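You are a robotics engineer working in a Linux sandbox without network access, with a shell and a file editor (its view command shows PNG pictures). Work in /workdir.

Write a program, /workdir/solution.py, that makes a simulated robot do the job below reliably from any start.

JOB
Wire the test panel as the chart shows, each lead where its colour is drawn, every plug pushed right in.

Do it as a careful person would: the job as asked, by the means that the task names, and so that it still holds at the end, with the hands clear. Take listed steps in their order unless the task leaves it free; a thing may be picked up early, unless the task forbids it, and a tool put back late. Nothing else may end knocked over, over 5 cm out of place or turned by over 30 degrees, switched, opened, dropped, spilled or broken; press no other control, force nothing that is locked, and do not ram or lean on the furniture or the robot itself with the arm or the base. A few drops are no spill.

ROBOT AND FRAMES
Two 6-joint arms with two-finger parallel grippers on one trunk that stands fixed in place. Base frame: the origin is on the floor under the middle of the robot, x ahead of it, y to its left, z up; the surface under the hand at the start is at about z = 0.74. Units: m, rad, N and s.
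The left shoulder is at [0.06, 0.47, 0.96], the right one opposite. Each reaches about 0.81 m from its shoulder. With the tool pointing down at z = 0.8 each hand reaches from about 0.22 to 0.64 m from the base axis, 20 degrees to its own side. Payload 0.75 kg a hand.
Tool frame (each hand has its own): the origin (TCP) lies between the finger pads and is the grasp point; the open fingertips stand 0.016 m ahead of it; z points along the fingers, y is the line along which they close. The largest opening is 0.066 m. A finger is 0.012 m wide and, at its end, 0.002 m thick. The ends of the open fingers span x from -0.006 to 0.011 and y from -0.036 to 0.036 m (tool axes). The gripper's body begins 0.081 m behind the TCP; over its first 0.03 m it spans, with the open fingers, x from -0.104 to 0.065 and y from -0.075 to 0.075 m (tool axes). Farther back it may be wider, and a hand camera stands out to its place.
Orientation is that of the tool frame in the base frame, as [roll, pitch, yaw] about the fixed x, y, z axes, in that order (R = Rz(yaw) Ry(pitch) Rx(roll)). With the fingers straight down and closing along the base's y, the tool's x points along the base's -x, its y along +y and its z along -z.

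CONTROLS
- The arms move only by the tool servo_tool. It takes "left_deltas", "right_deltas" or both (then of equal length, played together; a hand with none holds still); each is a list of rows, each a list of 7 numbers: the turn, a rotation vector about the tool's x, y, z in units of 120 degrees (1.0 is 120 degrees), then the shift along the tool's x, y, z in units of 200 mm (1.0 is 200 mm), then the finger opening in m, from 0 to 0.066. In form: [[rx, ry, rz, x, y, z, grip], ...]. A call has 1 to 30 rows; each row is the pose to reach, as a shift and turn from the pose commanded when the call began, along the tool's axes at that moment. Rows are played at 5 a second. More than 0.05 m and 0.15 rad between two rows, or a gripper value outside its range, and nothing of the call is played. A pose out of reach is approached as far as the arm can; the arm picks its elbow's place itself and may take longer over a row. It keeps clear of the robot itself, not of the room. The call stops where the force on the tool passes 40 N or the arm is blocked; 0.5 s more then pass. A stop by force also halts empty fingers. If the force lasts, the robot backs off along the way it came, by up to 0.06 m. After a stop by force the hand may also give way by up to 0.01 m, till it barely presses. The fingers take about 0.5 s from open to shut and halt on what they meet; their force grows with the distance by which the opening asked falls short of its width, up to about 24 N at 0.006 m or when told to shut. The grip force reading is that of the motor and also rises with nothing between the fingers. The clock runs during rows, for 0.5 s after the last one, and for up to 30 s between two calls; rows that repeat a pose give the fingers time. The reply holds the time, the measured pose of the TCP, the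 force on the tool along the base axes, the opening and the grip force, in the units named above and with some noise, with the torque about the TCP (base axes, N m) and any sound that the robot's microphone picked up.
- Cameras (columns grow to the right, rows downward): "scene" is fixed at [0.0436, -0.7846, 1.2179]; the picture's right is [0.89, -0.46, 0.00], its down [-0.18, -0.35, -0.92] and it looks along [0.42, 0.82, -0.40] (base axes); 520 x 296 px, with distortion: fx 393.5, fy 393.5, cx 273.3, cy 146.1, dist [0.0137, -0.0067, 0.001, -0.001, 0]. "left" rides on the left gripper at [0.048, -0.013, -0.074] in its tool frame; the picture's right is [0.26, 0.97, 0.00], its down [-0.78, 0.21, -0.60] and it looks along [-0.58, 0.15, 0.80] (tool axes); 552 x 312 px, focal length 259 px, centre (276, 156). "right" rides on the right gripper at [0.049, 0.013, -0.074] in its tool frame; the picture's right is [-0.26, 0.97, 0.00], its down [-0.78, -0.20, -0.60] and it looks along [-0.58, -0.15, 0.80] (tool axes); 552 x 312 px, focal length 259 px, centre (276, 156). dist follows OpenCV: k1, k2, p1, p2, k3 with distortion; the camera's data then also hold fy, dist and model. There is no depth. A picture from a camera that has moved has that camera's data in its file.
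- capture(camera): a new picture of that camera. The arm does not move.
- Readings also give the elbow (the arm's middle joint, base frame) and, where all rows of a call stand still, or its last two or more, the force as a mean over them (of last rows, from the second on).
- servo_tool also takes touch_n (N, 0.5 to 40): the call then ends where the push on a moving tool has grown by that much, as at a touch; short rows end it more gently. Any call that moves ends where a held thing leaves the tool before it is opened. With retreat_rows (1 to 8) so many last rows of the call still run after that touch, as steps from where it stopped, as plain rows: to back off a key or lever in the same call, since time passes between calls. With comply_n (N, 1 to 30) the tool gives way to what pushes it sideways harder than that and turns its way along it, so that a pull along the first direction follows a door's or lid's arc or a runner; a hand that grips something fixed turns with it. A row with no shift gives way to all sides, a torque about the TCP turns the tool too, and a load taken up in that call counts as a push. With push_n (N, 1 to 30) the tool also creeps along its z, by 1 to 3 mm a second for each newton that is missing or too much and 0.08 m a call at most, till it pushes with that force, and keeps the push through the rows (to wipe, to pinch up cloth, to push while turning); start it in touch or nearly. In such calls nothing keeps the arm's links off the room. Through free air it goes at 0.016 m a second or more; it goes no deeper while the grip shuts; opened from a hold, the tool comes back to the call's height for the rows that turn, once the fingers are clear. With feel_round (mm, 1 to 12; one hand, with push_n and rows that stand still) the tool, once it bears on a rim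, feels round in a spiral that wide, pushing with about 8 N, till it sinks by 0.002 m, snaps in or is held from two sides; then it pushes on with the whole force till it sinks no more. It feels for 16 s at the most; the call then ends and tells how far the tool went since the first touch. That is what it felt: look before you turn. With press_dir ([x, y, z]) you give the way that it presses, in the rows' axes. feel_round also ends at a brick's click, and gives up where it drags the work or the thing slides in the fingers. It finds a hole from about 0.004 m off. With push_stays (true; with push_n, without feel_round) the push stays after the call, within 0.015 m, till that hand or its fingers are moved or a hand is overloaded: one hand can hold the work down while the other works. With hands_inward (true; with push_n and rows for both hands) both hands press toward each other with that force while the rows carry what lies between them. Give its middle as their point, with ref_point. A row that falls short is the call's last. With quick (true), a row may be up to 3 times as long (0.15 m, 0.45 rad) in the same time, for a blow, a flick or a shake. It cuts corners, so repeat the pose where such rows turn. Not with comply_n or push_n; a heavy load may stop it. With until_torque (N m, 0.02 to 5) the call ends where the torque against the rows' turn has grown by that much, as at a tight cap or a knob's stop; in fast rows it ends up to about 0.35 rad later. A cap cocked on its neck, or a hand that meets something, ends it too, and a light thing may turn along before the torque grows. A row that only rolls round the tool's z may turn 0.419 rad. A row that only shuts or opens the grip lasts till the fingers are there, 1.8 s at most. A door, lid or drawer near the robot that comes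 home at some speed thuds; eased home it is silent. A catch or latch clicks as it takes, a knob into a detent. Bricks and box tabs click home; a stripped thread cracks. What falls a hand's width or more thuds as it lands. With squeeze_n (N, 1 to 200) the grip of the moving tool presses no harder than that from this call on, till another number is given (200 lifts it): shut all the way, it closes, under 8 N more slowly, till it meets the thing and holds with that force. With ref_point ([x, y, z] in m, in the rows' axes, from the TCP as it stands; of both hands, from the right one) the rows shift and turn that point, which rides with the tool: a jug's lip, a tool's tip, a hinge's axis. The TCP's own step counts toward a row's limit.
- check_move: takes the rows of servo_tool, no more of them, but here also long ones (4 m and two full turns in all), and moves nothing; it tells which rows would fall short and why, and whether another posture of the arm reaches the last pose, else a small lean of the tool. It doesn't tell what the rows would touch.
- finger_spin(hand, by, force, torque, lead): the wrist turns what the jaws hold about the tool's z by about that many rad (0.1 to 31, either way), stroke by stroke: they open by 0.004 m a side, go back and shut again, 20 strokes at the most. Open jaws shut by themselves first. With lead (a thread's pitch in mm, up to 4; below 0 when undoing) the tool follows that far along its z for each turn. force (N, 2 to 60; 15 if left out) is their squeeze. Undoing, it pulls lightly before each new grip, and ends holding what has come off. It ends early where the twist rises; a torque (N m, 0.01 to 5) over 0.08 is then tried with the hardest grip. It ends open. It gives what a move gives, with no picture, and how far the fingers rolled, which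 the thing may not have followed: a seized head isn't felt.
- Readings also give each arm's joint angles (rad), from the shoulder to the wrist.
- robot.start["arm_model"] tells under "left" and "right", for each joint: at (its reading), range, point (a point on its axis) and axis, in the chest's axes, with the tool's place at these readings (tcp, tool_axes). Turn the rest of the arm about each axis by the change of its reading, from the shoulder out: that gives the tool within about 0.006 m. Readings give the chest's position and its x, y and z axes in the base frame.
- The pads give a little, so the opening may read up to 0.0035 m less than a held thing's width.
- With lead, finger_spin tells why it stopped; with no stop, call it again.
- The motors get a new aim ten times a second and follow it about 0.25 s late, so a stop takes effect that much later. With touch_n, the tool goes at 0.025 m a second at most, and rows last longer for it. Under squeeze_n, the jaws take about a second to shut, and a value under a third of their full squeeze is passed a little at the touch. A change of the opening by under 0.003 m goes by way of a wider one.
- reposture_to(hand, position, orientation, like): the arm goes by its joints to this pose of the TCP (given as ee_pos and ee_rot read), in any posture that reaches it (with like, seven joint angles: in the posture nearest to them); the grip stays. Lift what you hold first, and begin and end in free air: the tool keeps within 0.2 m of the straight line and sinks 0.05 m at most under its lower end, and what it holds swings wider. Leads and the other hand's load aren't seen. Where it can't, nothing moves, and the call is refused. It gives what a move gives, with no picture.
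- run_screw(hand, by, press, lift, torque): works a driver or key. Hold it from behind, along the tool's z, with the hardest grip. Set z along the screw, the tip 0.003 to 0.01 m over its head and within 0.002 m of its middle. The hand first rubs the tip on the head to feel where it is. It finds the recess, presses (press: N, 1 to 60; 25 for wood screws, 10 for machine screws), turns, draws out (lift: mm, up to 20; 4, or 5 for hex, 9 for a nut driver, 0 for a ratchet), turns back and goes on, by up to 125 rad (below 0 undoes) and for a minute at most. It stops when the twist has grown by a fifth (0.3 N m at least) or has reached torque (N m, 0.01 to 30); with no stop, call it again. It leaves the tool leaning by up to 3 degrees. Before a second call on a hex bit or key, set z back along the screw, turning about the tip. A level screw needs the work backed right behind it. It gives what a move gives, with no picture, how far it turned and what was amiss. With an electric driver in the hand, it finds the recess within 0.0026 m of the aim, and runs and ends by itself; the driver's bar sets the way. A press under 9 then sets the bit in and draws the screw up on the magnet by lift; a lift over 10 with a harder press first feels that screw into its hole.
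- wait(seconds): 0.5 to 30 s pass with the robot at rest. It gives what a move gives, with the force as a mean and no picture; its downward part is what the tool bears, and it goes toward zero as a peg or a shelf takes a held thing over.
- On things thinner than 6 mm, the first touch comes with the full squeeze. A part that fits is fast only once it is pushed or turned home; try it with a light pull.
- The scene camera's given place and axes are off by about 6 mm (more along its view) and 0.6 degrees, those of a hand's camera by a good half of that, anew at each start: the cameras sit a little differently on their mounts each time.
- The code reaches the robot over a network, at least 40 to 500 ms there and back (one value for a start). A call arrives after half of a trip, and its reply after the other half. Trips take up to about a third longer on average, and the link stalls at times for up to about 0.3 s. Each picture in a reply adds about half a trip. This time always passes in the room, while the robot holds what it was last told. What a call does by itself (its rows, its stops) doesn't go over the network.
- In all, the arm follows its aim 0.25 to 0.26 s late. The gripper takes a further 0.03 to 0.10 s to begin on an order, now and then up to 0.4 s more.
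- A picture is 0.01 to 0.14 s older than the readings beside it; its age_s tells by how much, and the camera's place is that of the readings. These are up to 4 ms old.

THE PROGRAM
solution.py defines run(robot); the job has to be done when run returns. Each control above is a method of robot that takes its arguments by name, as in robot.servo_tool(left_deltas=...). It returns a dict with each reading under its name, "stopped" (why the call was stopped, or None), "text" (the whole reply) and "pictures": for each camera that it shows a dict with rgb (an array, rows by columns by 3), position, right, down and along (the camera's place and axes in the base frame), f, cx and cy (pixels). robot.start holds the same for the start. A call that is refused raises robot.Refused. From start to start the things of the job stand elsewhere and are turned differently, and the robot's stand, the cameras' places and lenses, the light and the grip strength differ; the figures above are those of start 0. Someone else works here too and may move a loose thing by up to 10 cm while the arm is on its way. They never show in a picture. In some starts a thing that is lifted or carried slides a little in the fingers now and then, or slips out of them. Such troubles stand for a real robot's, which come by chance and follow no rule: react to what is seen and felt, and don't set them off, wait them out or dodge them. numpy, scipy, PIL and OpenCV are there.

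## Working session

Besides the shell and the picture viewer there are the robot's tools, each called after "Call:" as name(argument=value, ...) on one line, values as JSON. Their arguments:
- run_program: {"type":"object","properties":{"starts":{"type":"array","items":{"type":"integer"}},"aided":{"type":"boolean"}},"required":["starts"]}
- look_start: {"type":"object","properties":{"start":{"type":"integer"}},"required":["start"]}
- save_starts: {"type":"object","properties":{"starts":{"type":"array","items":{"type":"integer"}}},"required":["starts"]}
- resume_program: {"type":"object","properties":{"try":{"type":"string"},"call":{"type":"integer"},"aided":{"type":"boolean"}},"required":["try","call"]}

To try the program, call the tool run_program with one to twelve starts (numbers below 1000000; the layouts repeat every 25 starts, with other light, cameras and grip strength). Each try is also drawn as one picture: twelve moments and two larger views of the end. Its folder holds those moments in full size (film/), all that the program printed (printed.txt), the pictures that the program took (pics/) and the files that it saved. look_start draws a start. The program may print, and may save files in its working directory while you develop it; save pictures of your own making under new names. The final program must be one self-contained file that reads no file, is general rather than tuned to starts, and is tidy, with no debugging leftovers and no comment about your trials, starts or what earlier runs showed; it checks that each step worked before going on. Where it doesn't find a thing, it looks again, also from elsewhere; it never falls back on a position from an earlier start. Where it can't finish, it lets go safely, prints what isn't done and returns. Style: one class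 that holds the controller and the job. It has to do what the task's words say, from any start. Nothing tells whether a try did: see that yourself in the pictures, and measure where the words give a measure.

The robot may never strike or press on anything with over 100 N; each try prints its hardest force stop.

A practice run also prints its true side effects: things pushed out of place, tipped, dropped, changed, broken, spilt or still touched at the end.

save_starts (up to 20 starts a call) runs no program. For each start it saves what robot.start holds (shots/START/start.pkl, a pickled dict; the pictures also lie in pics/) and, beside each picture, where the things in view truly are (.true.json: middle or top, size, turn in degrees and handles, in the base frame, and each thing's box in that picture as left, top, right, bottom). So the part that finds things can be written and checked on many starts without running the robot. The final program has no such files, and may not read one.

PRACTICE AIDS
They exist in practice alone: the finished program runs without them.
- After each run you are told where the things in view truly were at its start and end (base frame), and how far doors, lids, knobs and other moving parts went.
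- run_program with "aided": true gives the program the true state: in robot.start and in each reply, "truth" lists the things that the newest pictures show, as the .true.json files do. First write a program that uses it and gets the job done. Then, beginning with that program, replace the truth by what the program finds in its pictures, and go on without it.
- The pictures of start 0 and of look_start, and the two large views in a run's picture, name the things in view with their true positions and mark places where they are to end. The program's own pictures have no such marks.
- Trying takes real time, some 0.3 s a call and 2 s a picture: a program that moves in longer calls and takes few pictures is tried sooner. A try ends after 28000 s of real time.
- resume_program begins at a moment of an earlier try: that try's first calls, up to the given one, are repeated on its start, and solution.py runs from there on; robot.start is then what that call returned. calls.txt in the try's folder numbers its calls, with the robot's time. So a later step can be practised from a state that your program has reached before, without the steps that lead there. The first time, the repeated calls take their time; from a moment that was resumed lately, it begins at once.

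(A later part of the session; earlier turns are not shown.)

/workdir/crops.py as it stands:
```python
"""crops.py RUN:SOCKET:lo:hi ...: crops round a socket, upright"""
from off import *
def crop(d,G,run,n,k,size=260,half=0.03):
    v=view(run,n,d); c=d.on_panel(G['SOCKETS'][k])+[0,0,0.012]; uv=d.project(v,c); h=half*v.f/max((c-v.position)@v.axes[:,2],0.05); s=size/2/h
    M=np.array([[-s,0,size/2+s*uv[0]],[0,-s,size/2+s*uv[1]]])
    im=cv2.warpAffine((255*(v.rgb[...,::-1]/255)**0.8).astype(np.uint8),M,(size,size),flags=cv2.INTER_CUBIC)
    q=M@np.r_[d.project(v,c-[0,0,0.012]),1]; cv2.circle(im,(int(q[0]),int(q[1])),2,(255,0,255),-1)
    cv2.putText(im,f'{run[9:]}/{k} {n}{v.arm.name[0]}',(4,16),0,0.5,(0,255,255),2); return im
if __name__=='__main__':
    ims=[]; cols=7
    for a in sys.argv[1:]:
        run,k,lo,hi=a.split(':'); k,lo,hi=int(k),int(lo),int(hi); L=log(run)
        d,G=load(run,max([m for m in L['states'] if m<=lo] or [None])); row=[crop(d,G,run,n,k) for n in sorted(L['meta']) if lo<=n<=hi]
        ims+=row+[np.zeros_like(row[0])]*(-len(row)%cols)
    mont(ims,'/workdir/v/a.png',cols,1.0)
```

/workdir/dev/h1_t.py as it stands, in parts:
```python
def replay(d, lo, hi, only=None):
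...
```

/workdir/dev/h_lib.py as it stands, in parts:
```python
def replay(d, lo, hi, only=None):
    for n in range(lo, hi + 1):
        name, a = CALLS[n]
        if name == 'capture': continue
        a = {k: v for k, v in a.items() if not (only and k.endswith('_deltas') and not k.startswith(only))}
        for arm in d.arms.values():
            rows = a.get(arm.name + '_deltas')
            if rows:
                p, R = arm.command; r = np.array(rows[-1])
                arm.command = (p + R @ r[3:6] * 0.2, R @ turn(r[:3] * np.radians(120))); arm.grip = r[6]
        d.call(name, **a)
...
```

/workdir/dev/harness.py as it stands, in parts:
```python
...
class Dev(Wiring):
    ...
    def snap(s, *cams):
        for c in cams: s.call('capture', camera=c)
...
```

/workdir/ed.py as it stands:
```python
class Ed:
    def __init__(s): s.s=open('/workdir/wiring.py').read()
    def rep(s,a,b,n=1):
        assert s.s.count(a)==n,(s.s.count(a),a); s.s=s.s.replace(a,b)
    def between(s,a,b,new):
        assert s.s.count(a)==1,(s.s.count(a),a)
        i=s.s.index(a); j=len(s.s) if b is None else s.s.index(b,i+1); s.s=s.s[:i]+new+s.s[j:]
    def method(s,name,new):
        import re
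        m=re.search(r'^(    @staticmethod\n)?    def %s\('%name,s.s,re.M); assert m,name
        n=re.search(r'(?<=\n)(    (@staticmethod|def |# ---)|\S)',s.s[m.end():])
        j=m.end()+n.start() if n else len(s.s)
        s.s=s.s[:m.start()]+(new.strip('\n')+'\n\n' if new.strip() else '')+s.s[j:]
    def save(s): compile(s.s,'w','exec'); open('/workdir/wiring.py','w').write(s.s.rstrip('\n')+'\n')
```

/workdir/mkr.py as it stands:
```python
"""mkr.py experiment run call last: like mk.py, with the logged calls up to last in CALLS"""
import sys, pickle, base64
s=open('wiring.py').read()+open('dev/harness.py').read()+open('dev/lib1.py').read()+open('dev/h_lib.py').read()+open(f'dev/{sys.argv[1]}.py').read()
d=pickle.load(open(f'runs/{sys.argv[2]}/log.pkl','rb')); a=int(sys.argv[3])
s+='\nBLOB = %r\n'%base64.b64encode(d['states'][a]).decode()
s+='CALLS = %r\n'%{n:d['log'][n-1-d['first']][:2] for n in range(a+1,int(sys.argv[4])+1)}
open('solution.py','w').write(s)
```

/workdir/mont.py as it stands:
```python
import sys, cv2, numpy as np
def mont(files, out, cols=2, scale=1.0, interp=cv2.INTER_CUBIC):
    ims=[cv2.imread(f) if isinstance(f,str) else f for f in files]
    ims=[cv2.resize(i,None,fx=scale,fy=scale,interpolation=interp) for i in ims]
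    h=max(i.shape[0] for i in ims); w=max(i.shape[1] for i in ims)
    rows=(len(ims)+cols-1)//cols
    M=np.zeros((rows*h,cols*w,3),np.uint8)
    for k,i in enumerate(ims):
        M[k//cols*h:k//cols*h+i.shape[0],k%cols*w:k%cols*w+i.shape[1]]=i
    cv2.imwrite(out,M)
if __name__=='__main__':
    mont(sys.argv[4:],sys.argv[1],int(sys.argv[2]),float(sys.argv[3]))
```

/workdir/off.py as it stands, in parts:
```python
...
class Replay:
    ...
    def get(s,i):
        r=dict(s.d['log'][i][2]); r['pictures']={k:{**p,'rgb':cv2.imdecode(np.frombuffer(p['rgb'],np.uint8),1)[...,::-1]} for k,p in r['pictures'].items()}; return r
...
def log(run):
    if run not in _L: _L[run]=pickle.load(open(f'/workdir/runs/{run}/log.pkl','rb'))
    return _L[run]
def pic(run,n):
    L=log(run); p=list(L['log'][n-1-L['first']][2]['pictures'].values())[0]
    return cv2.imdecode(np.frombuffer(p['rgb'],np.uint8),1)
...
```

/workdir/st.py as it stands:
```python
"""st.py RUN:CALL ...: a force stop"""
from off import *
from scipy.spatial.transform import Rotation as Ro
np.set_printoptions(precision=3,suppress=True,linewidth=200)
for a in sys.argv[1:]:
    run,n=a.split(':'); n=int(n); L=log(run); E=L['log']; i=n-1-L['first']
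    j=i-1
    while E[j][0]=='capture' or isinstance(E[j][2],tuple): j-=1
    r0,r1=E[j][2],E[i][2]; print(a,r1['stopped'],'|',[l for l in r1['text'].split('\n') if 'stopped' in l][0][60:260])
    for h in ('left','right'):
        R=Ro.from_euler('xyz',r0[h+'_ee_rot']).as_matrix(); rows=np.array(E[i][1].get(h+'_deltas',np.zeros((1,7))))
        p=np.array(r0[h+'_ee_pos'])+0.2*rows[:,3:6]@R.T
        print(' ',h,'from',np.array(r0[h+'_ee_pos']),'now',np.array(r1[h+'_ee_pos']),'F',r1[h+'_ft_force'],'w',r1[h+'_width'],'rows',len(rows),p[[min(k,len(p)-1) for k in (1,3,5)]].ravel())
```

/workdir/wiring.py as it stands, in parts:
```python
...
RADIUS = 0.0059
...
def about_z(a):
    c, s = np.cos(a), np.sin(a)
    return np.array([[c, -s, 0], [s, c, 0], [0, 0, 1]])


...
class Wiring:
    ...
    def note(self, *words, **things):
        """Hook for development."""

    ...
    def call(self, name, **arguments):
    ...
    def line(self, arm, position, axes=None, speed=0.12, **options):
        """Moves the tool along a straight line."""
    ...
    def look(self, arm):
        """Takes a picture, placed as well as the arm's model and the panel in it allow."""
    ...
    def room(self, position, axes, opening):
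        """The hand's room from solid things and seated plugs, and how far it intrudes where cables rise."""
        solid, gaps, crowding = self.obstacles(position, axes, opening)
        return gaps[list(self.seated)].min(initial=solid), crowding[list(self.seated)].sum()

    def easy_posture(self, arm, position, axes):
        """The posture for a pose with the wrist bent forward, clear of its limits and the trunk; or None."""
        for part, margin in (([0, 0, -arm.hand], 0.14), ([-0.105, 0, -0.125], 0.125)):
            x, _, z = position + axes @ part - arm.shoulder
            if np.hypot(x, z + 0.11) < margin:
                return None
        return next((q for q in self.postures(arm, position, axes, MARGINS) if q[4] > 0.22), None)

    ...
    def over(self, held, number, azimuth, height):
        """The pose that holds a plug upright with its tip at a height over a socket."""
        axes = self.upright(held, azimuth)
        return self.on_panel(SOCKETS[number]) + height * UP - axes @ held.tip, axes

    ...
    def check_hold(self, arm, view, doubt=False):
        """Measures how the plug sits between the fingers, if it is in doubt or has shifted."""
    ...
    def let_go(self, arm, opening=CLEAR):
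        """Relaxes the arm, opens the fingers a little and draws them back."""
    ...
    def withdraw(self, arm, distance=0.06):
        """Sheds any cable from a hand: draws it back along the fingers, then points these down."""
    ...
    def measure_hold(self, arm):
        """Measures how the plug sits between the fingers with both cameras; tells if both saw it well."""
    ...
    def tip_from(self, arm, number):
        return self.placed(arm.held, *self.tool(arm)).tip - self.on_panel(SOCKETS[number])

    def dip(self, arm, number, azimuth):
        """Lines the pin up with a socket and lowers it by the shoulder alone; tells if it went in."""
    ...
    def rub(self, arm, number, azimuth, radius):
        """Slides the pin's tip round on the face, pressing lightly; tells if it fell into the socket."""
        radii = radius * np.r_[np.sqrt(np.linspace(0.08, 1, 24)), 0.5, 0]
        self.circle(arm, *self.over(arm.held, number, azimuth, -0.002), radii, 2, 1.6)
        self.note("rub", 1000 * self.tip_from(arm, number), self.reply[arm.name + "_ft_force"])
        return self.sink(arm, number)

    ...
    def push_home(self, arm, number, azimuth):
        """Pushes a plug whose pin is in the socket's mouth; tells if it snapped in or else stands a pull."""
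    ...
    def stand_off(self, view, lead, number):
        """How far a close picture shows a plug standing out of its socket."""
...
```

View /workdir/v/a.png

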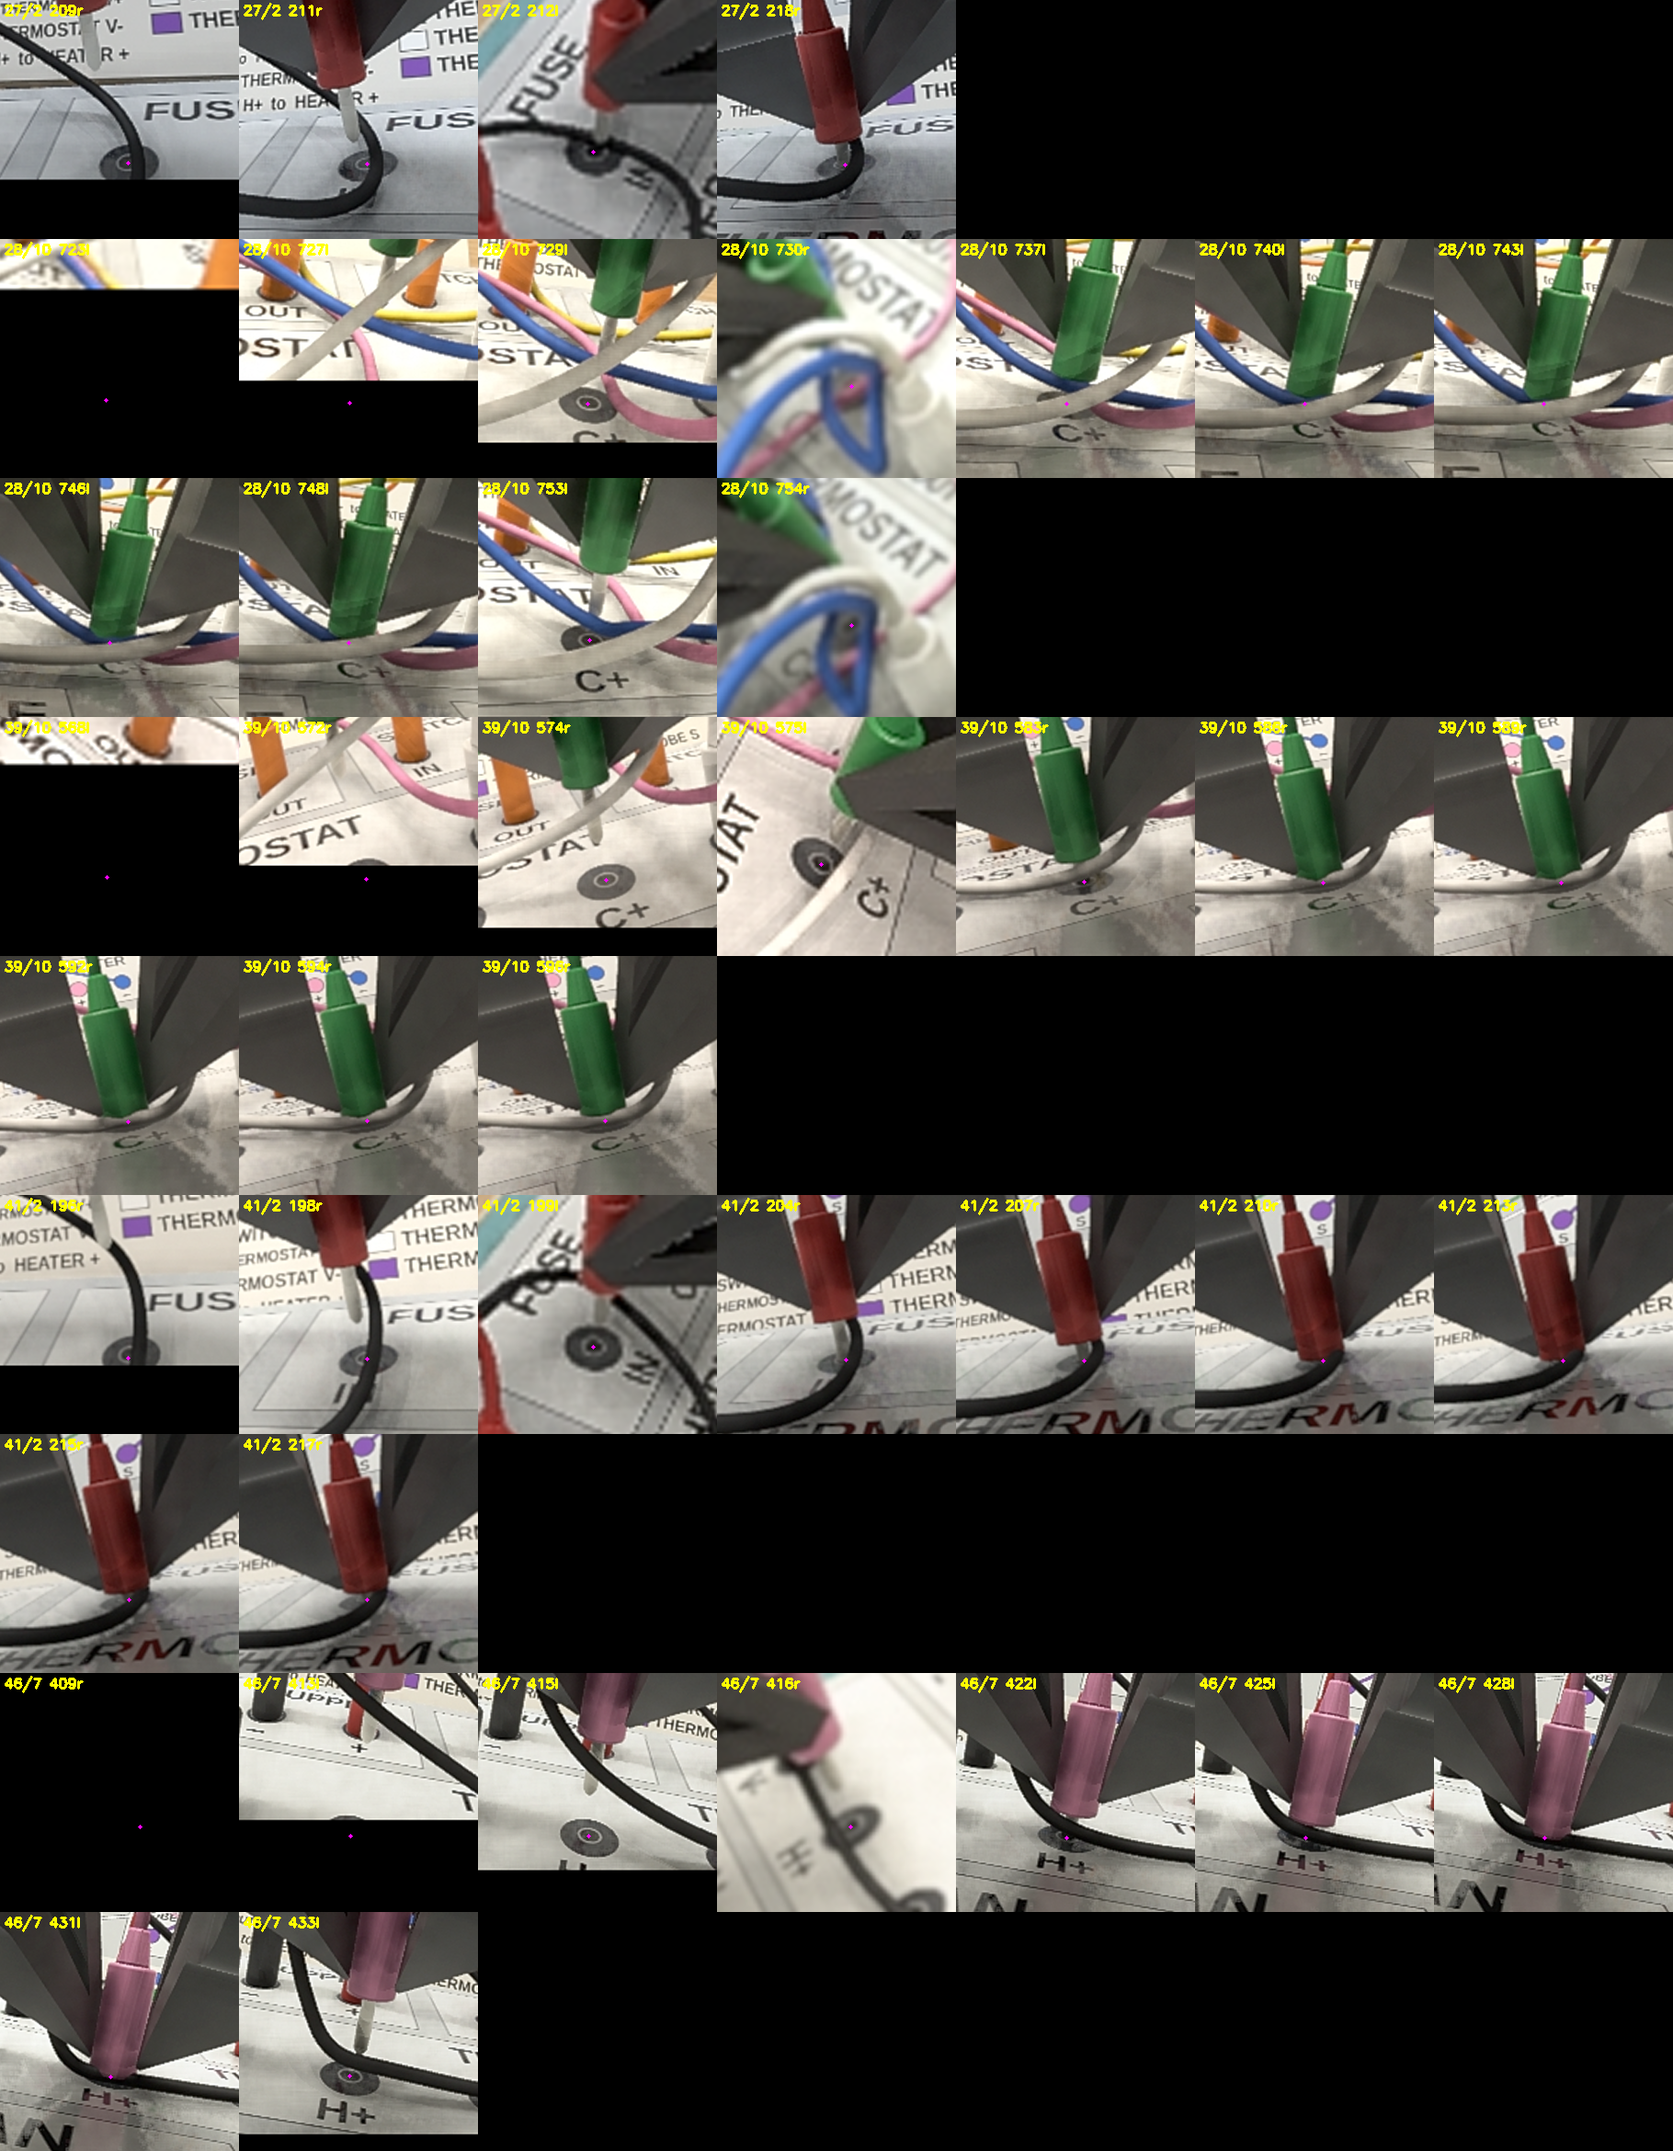

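```bash
cd /workdir; python crops.py 042_start28:10:752:772 042_start39:10:597:622 042_start41:2:219:230 042_start46:7:435:446 042_start41:8:755:792; cat > pushes.py <<'EOF'
"""pushes.py RUN: push sequences that needed more than 7 N or ended shallow"""
import sys,glob,re,collections
C=collections.Counter(); fin=[]
for f in sorted(glob.glob(f'/workdir/runs/{sys.argv[1]}_start*/notes.txt')):
    s=re.search(r'start(\d+)',f).group(1); cur=[]; 
    for l in open(f):
        w=l.split()
        if len(w)<4 or not w[0].isdigit(): continue
        t=' '.join(w[3:])
        if w[3]=='insert': name=f'{s}/{w[4]}{w[5][0]}'
        if w[3]=='hover': cur=[]; at=None
        if w[3]=='push':
            v=[float(x) for x in re.findall(r'\[([^]]*)\]',t)[0].split()]; cur.append('%s:%.1f'%(w[4],v[2])+('(%.0f)'%(v[0]**2+v[1]**2)**.5 if v[0]**2+v[1]**2>3 else ''))
            if at=='?': at=int(w[4])
            last=v[2]
        if 'heard: snap' in t: cur.append('S'); at='?'
        if w[3]=='withdraw' and cur:
            C[at]+=1; fin.append(round(last*2)/2)
            if (at or 99)>7 or last>-15.2: print(w[0],name,' '.join(cur))
            cur=[]
print(C,sorted(collections.Counter(fin).items()))
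EOF
python pushes.py 042
```

```text
96 27/0l 0:-8.5 3:-13.0 S 7:-15.2 11:-15.1
224 27/2r 0:-7.8 3:-11.9 S 7:-15.0 11:-14.8
277 27/3l 0:-7.9 3:-9.7(2) 7:-11.4 S 11:-15.7
594 27/16l 0:-9.6 3:-12.8 S 7:-15.2 11:-15.1
745 27/15l 0:-9.6 3:-12.1 S 7:-14.6(2) 11:-14.7(2)
372 28/6r 0:-5.1(2) 3:-9.6 7:-12.4 S 11:-16.1
427 28/7l 0:-5.2(2) 3:-9.2 7:-10.6 S 11:-16.1
495 28/8l 0:-5.5(3) 3:-8.8(2) 7:-8.6(4) S 11:-16.0
673 28/11l 0:-6.3(3) 3:-9.5 7:-11.7(2) S 11:-17.1
771 28/10l 0:-8.3 3:-10.8 7:-13.4 S 11:-14.0
793 28/13r 0:-5.3(3) 3:-9.9(2) 7:-9.8(2) S 11:-16.4
246 31/6r 0:-7.7 3:-11.4 7:-12.0(2) S 11:-16.5
313 31/12l 0:-6.8 3:-10.0 7:-12.1 S 11:-16.9
510 31/10r 0:-3.6 S 3:-11.7 7:-13.0 11:-13.0
328 33/2r 0:-5.1(3) 3:-9.1(2) 7:-9.9(3) S 11:-15.6
592 33/8l 0:-7.2 3:-10.6 7:-11.0 S 11:-15.7
258 34/2r 0:-5.5(3) 3:-9.7(3) 7:-10.0 S 11:-17.5
597 34/7r 0:-6.4 3:-10.2 7:-10.0(3) S 11:-17.1
673 34/8r 0:-7.7 3:-11.5 7:-13.2 S 11:-14.5
918 34/15l 0:-4.5(2) 3:-6.0(4) 7:-6.4(4)
341 37/5r 0:-8.5 3:-10.2 S 7:-14.5 11:-14.6
515 37/11l 0:-7.9 3:-10.0 S 7:-15.0 11:-15.0
604 37/17r 0:-8.8 S 3:-13.9(2) 7:-15.0 11:-15.1
663 37/10l 0:-8.2 3:-11.3 7:-13.4(4) S 11:-15.5(2)
379 39/12l 0:-4.9(3) 3:-9.2(2) 7:-10.5(2) S 11:-15.9(3)
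432 39/7l 0:-8.9 3:-11.6 7:-13.6 S 11:-16.1
509 39/11l 0:-6.5 3:-9.1 S 7:-13.7 11:-13.7
795 39/10r 0:-6.9(2) 3:-7.6(2) 7:-10.4(6) 11:-14.4(5) 14:-14.7(5)
1099 39/10r 0:-8.3 3:-10.8 7:-12.9 11:-13.9 S 14:-15.2
99 41/0l 0:-9.1 3:-11.6 7:-10.9(2) S 11:-16.7
249 41/2r 0:-4.9(5) 3:-7.7(4) 7:-9.8(4) 11:-9.6(5) 14:-10.0(4)
348 41/3l 0:-5.1 3:-10.4 7:-10.4 11:-12.3(2) S 14:-16.6
425 41/5r 0:-5.3 3:-9.4 7:-10.8(2) S 11:-16.0
518 41/14l 0:-9.1 3:-11.8 7:-10.4 S 11:-18.5
838 41/8r 0:-9.0 3:-11.2 7:-13.6 11:-14.6(2) S 14:-15.2
212 43/1l 0:-8.2 S 3:-14.2 7:-14.9 11:-14.9
357 43/5r 0:-9.5 3:-10.7(2) 7:-11.2(2) S 11:-16.5
513 43/13l 0:-9.5 S 3:-14.1 7:-15.1 11:-15.1
653 43/17l 0:-9.2 S 3:-14.5 7:-15.0 11:-14.9
724 43/15l 0:-8.6 3:-10.8 S 7:-15.0 11:-14.9
99 46/1l 0:-8.9 3:-13.0 S 7:-15.1 11:-15.0
142 46/2l 0:-9.3 3:-11.0 S 7:-14.6 11:-14.7
191 46/0l 0:-9.4 S 3:-13.2 7:-14.7 11:-14.7
232 46/6l 0:-9.1 3:-12.4 S 7:-14.7 11:-14.8
283 46/3l 0:-10.2 S 3:-14.7 7:-14.8 11:-15.1
375 46/12l 0:-10.0 3:-11.1 S 7:-15.2 11:-15.1
593 46/11l 0:-9.7 3:-12.4 S 7:-14.8 11:-14.9
884 46/9l 0:-9.0 3:-10.7 S 7:-15.0 11:-15.1
215 47/3l 0:-9.1 3:-10.3 7:-10.5(2) S 11:-15.9
567 47/11l 0:-7.6 3:-7.6 7:-8.6 S 11:-16.3
636 47/10l 0:-4.7(3) 3:-9.1(2) 7:-10.4 S 11:-15.9
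100 48/1l 0:-8.8 3:-12.4 S 7:-14.7 11:-14.8
123 48/2r 0:-5.3(2) 3:-10.8(2) 7:-9.2(2) S 11:-16.1
177 48/3l 0:-7.2 3:-9.2(2) 7:-11.3(2) S 11:-15.8
245 48/0l 0:-9.6 S 3:-14.5 7:-15.1 11:-15.1
332 48/12l 0:-9.0 3:-10.7 S 7:-15.0 11:-15.0
397 48/14l 0:-9.9 3:-13.1 S 7:-15.0 11:-15.1
519 48/10r 0:-7.9 3:-11.1 S 7:-14.9 11:-14.9
589 48/8r 0:-9.2 3:-12.1 7:-13.8 S 11:-15.3
606 48/17l 0:-8.9 3:-10.8 S 7:-14.9 11:-14.9
Counter({7: 137, 3: 48, 11: 27, None: 3, 14: 3}) [(-18.5, 1), (-18.0, 1), (-17.5, 4), (-17.0, 6), (-16.5, 35), (-16.0, 69), (-15.5, 62), (-15.0, 29), (-14.5, 6), (-14.0, 1), (-13.5, 1), (-13.0, 1), (-10.0, 1), (-6.5, 1)]
```

View /workdir/v/a.png

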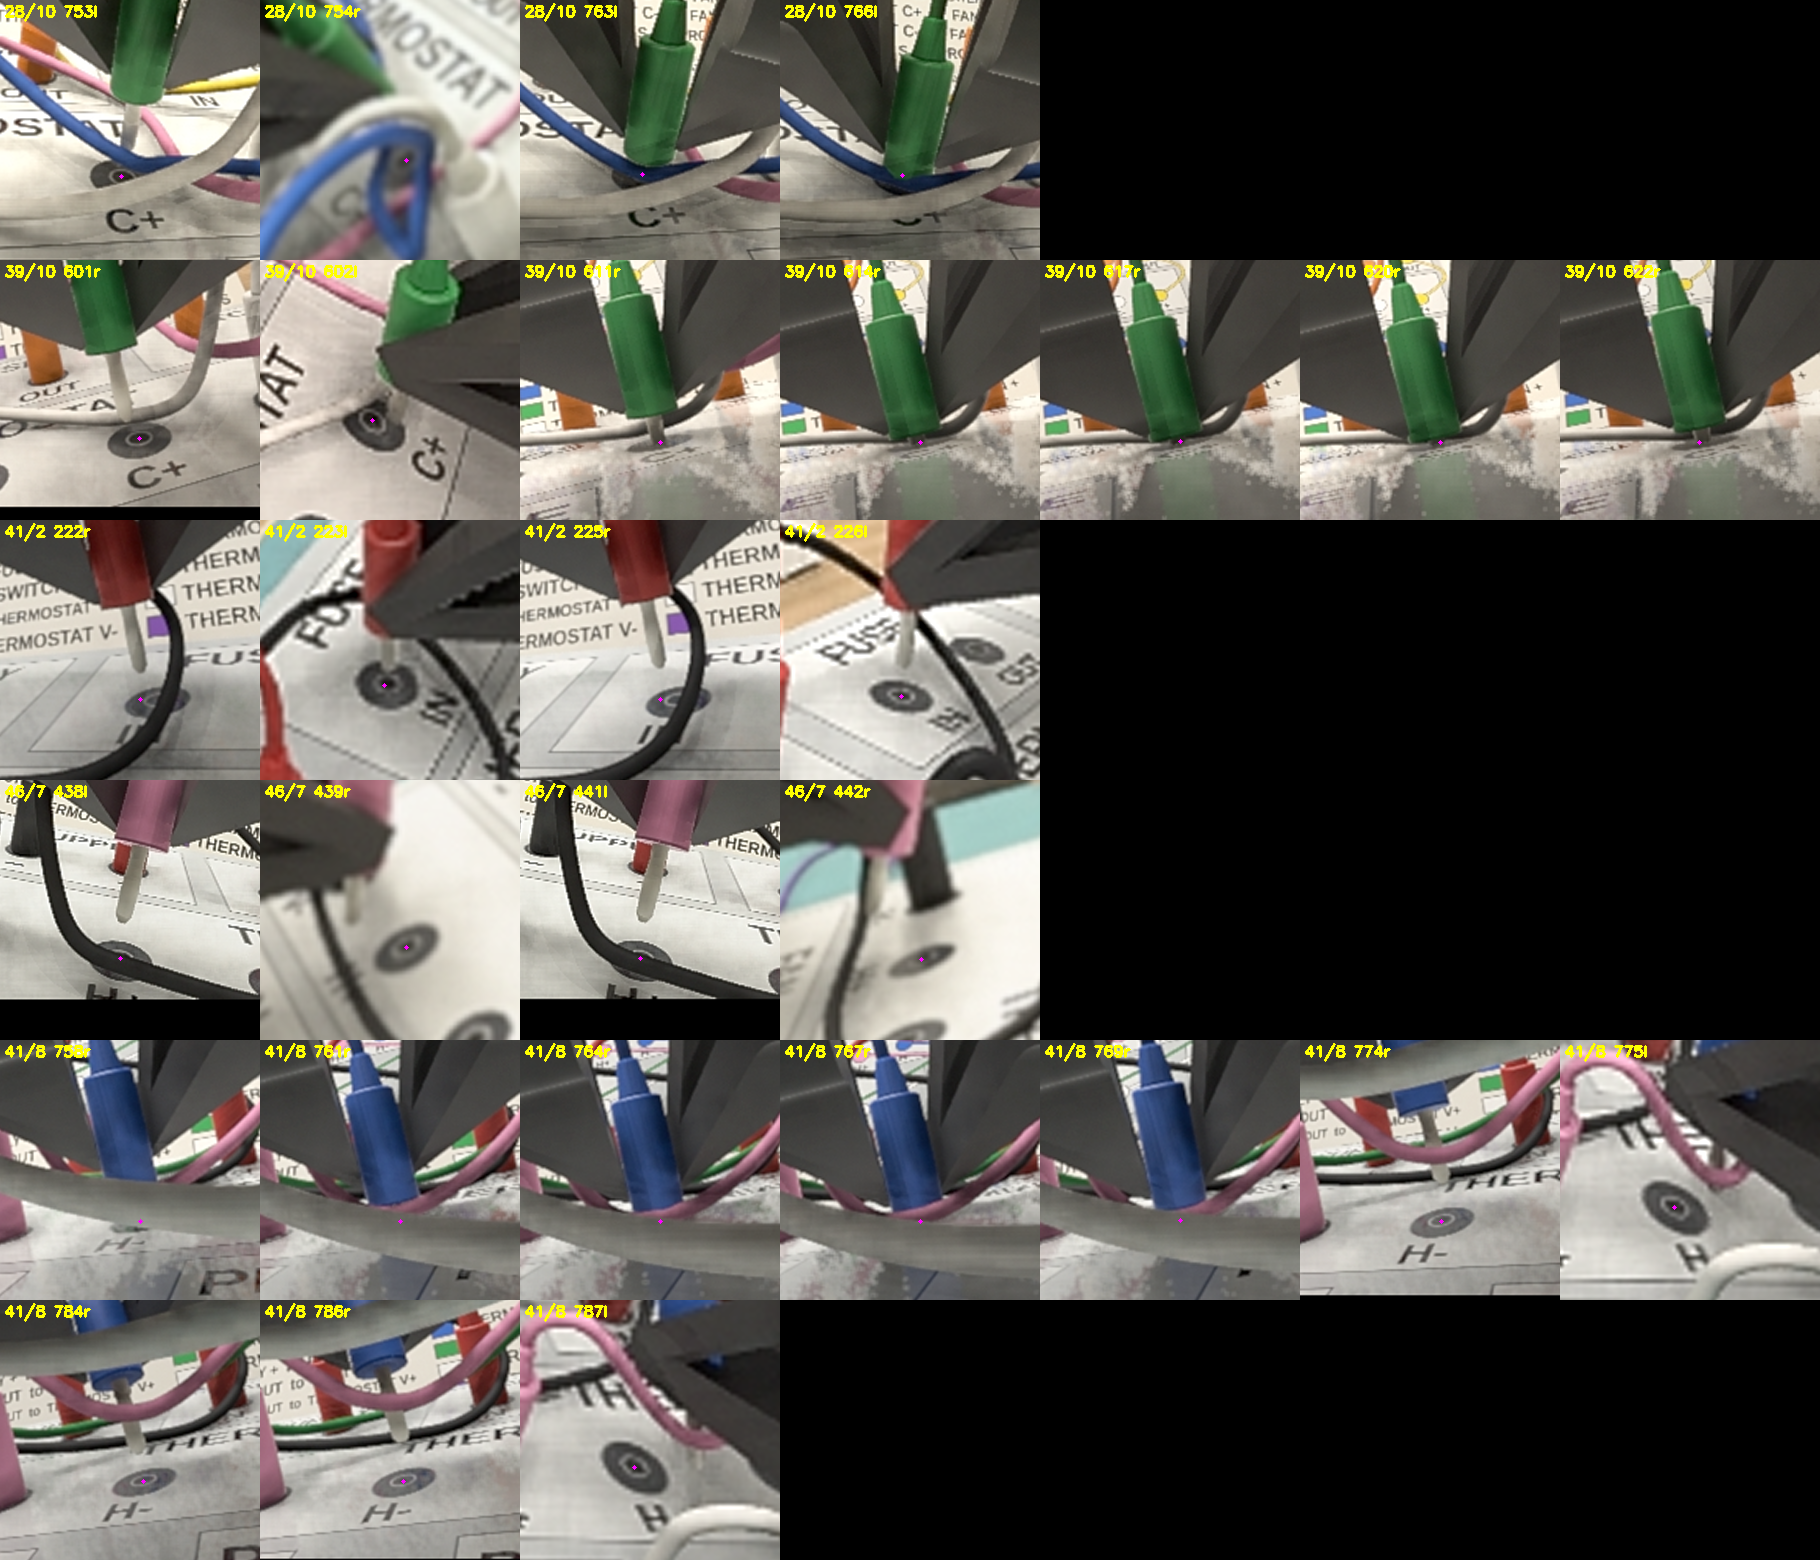

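```bash
cd /workdir; python - <<'EOF'
s=open('dev/h_lib.py').read()
s=s.replace("""        name, a = CALLS[n]
        if name == 'capture': continue
""","""        name, a = CALLS[n]
        time.sleep(PAUSE.get(n, 0))
        if name == 'capture': d.call(name, **a); continue
""")
open('dev/h_lib.py','w').write(s)
from off import *
L=log('042_start34')
for n in range(720,742):
    name,a,r=L['log'][n-1]; rows=max([len(v) for k,v in a.items() if k.endswith('deltas')]+[0]); p=L['log'][n-2][2]
    print(n,name,rows,round(r['t']-p['t']-(rows/5+0.5 if rows else 0),2))
L=log('043_start34')
for i in range(1,16):
    name,a,r=L['log'][i]; rows=max([len(v) for k,v in a.items() if k.endswith('deltas')]+[0]); p=L['log'][i-1][2]
    print(i+722,name,rows,round(r['t']-p['t']-(rows/5+0.5 if rows else 0),2),end='; ')
EOF
```

```text
Traceback (most recent call last):
  File "<stdin>", line 13, in <module>
KeyError: 't'
```

```bash
cd /workdir; head -20 runs/043_start34/calls.txt | tr '\n' ';'; sed -n '718,740p' runs/043_start34/calls.txt | tr '\n' ';'; echo; sed -n '718,742p' runs/042_start34/calls.txt | tr '\n' ';'; python - <<'EOF'
from off import *
L=log('042_start34')
print([(n,max([len(v) for k,v in L['log'][n-1][1].items() if k.endswith('deltas')]+[0])) for n in range(720,742)])
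EOF
```

```text
1 2.3 s servo_tool;2 4.6 s servo_tool;3 5.0 s capture;4 7.6 s servo_tool;5 7.8 s capture;6 10.1 s servo_tool;7 10.5 s capture;8 12.7 s servo_tool;9 12.9 s capture;10 18.6 s servo_tool;11 18.7 s capture;12 20.9 s servo_tool;13 21.2 s capture;14 25.4 s servo_tool;15 28.7 s servo_tool;16 29.1 s capture;17 31.6 s servo_tool;18 31.8 s capture;19 34.0 s servo_tool;20 34.4 s capture;718 1611.5 s servo_tool;719 1611.8 s capture;720 1613.9 s servo_tool;721 1614.3 s capture;722 1618.5 s servo_tool;723 1622.4 s servo_tool;724 1626.5 s servo_tool;725 1626.9 s capture;726 1627.5 s capture;727 1628.9 s servo_tool;728 1629.2 s capture;729 1629.8 s capture;730 1631.1 s servo_tool;731 1632.4 s servo_tool;732 1634.3 s servo_tool;733 1635.6 s servo_tool;734 1636.8 s servo_tool;735 1637.9 s servo_tool;736 1638.9 s servo_tool;737 1639.2 s capture;738 1639.8 s capture;739 1641.9 s servo_tool;740 1646.6 s servo_tool;
718 1621.8 s servo_tool;719 1622.2 s capture;720 1624.3 s servo_tool;721 1624.6 s capture;722 1631.4 s servo_tool;723 1635.3 s servo_tool;724 1639.5 s servo_tool;725 1639.8 s capture;726 1641.9 s servo_tool;727 1642.3 s capture;728 1642.9 s capture;729 1644.5 s servo_tool;730 1645.5 s servo_tool;731 1647.3 s servo_tool;732 1648.6 s servo_tool;733 1648.9 s capture;734 1650.6 s servo_tool;735 1651.7 s servo_tool;736 1652.8 s servo_tool;737 1654.1 s servo_tool;738 1655.3 s servo_tool;739 1656.8 s servo_tool;740 1659.9 s servo_tool;741 1662.4 s servo_tool;742 1662.8 s capture;[(720, 1), (721, 0), (722, 16), (723, 15), (724, 16), (725, 0), (726, 2), (727, 0), (728, 0), (729, 1), (730, 1), (731, 5), (732, 2), (733, 0), (734, 2), (735, 1), (736, 1), (737, 2), (738, 1), (739, 3), (740, 11), (741, 16)]
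```

```bash
cd /workdir; python st.py 042_start34:741; python - <<'EOF'
from off import *
im=pic('042_start34',742)[50:190,250:390]; a=cv2.resize((255*(im/255)**0.7).astype(np.uint8),None,fx=6,fy=6,interpolation=cv2.INTER_CUBIC)
b=cv2.resize((255*(pic('042_start34',744)/255)**0.7).astype(np.uint8),None,fx=1.8,fy=1.8,interpolation=cv2.INTER_CUBIC)
c=np.zeros((840,840+b.shape[1],3),np.uint8); c[:,:840]=a; c[:b.shape[0],840:]=b
e=cv2.resize((255*(pic('042_start34',743)[0:140,0:260]/255)**0.7).astype(np.uint8),None,fx=1.95,fy=1.95,interpolation=cv2.INTER_CUBIC); c[565:565+e.shape[0],840:840+e.shape[1]]=e
cv2.imwrite('v/a.png',c)
EOF
```

```text
042_start34:741 stopped in row 3 (right hand): the force on the tool passed its limit at 40 N (the readings are from after the stop); the commanded pose is now the measured one | its limit at 40 N (the readings are from after the stop); the commanded pose is now the measured one
  left from [0.496 0.193 0.949] now [0.495 0.202 0.948] F [-8.8, 4.5, -1.6] w 0.0111 rows 16 [0.496 0.21  0.958 0.491 0.212 0.958 0.48  0.202 0.957]
  right from [0.358 0.046 0.885] now [0.348 0.036 0.88 ] F [2.7, 4.5, -3.1] w 0.0658 rows 16 [0.357 0.027 0.93  0.357 0.015 0.95  0.356 0.008 0.95 ]
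```

View /workdir/v/a.png

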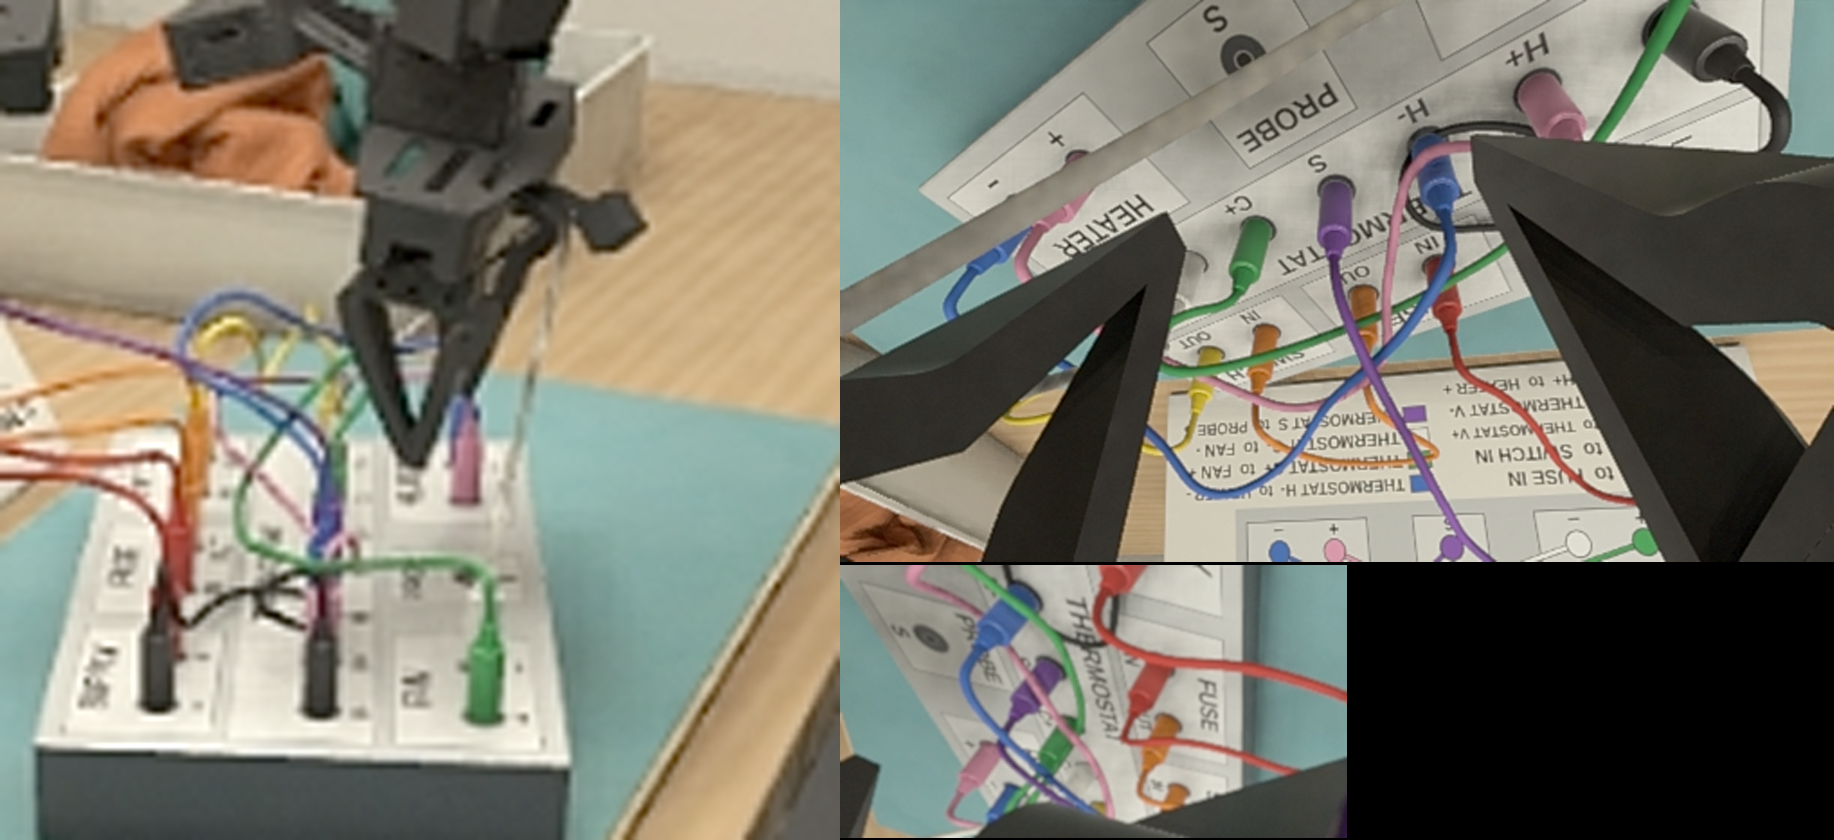

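```bash
cd /workdir; python - <<'EOF'
from ed import Ed
e=Ed()
e.method('sweep','''
    def sweep(self, arm, number, azimuth):
        """Bends cables away from a socket, circling the pin just over the face as widely as there is room."""
        centre, axes = self.over(arm.held, number, azimuth, SKIM)
        least, start = min(self.room(centre, axes, 2 * RADIUS)[0], 0.002), 8 * self.random.random()
        for step, widest in enumerate(np.r_[0, np.linspace(0, 0.022, 7), [0.022] * 8, 0]):
            way = about_z((start + step) * np.pi / 4)[:, 0]
            goals = centre + np.linspace(widest, 0, 8)[:, None] * way
            self.line(arm, next((goal for goal in goals if self.easy_posture(arm, goal, axes) is not None
                                 and self.room(goal, axes, 2 * RADIUS)[0] >= least), centre), axes, speed=0.05, push=0)
            tip = self.tip_from(arm, number)
            centre[2] += np.clip(0.4 * (SKIM - tip[2]), -0.0003, 0.001)
            self.note("skim", 1000 * tip)
        self.note("swept")
''')
e.rep('''# The cost of a way that is barred.''','''# The height over the face at which a pin's tip still meets a cable that lies on it.
SKIM = 0.002
# The cost of a way that is barred.''')
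e.save()
EOF
cat > dev/h2.py <<'EOF'
PAUSE = {}
def experiment(d):
    L, R = d.arms['left'], d.arms['right']; lead = next(l for l in d.leads if 9 in l.sockets)
    replay(d, 722, 724); d.check_hold(R, d.look(R), True)
    d.line(R, *d.over(R.held, 9, 5, 0.012), speed=0.06); d.measure_hold(R)
    for _ in range(2):
        d.sweep(R, 9, 5)
        d.line(R, *d.over(R.held, 9, 5, 0.012), speed=0.06, push=0); d.measure_hold(R)
    if d.dip(R, 9, 5) or d.rub(R, 9, 5, 0.0022): d.push_home(R, 9, 5)
    d.let_go(R); d.stand_off(d.look(R), lead, 9); d.stand_off(d.look(L), lead, 9)
    d.withdraw(R); d.look(R); d.look(L); d.snap('scene')
EOF
python mkr.py h2 042_start34 721 741
```

```text
(no output)
```

Call:
resume_program(try="runs/042_start34", call=721)

```text
start 34: the program ran to its end; ended at 1702 s after 67 calls; force stops 0; side effects: purple lead a is still touched; picture: runs/044_start34/film.png
truly, at the start (base frame, m): red test lead middle [0.37, -0.236, 0.754]; red test plug middle [0.35, -0.14, 0.757], turned -97.0 degrees; red test plug middle [0.39, -0.14, 0.757], turned -86.0 degrees; orange test lead middle [0.45, 0.376, 0.754]; orange test plug middle [0.43, 0.28, 0.757], turned -96.0 degrees; orange test plug middle [0.47, 0.28, 0.757], turned -84.0 degrees; yellow test lead middle [0.292, 0.034, 0.754]; yellow test plug middle [0.272, 0.13, 0.757], turned -72.0 degrees; yellow test plug middle [0.312, 0.13, 0.757], turned -106.0 degrees; black test lead middle [0.53, -0.236, 0.754]; black test plug middle [0.51, -0.14, 0.757], turned -106.0 degrees; black test plug middle [0.55, -0.14, 0.757], turned -57.0 degrees; pink test lead middle [0.29, 0.376, 0.754]; pink test plug middle [0.27, 0.28, 0.757], turned -116.0 degrees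; pink test plug middle [0.31, 0.28, 0.757], turned -57.0 degrees; blue test lead middle [0.53, 0.376, 0.754]
truly, at the end (base frame, m): red test lead middle [0.548, 0.128, 0.857]; red test plug middle [0.495, 0.089, 0.803], turned -154.0 degrees; red test plug middle [0.495, 0.146, 0.803], turned 153.0 degrees; orange test lead middle [0.55, 0.022, 0.836]; orange test plug middle [0.495, 0.051, 0.803], turned -10.0 degrees; orange test plug middle [0.495, -0.006, 0.803], turned 52.0 degrees; yellow test lead middle [0.464, -0.089, 0.829]; yellow test plug middle [0.439, -0.044, 0.803], turned 146.0 degrees; yellow test plug middle [0.495, -0.044, 0.803], turned -107.0 degrees; black test lead middle [0.465, 0.145, 0.815]; black test plug middle [0.439, 0.184, 0.803], turned -141.0 degrees; black test plug middle [0.495, 0.184, 0.803], turned 90.0 degrees; pink test lead middle [0.442, 0.051, 0.837]; pink test plug middle [0.439, 0.146, 0.803], turned 159.0 degrees; pink test plug middle [0.383, -0.006, 0.803], turned -30.0 degrees; blue test lead middle [0.451, 0.017, 0.857]
```

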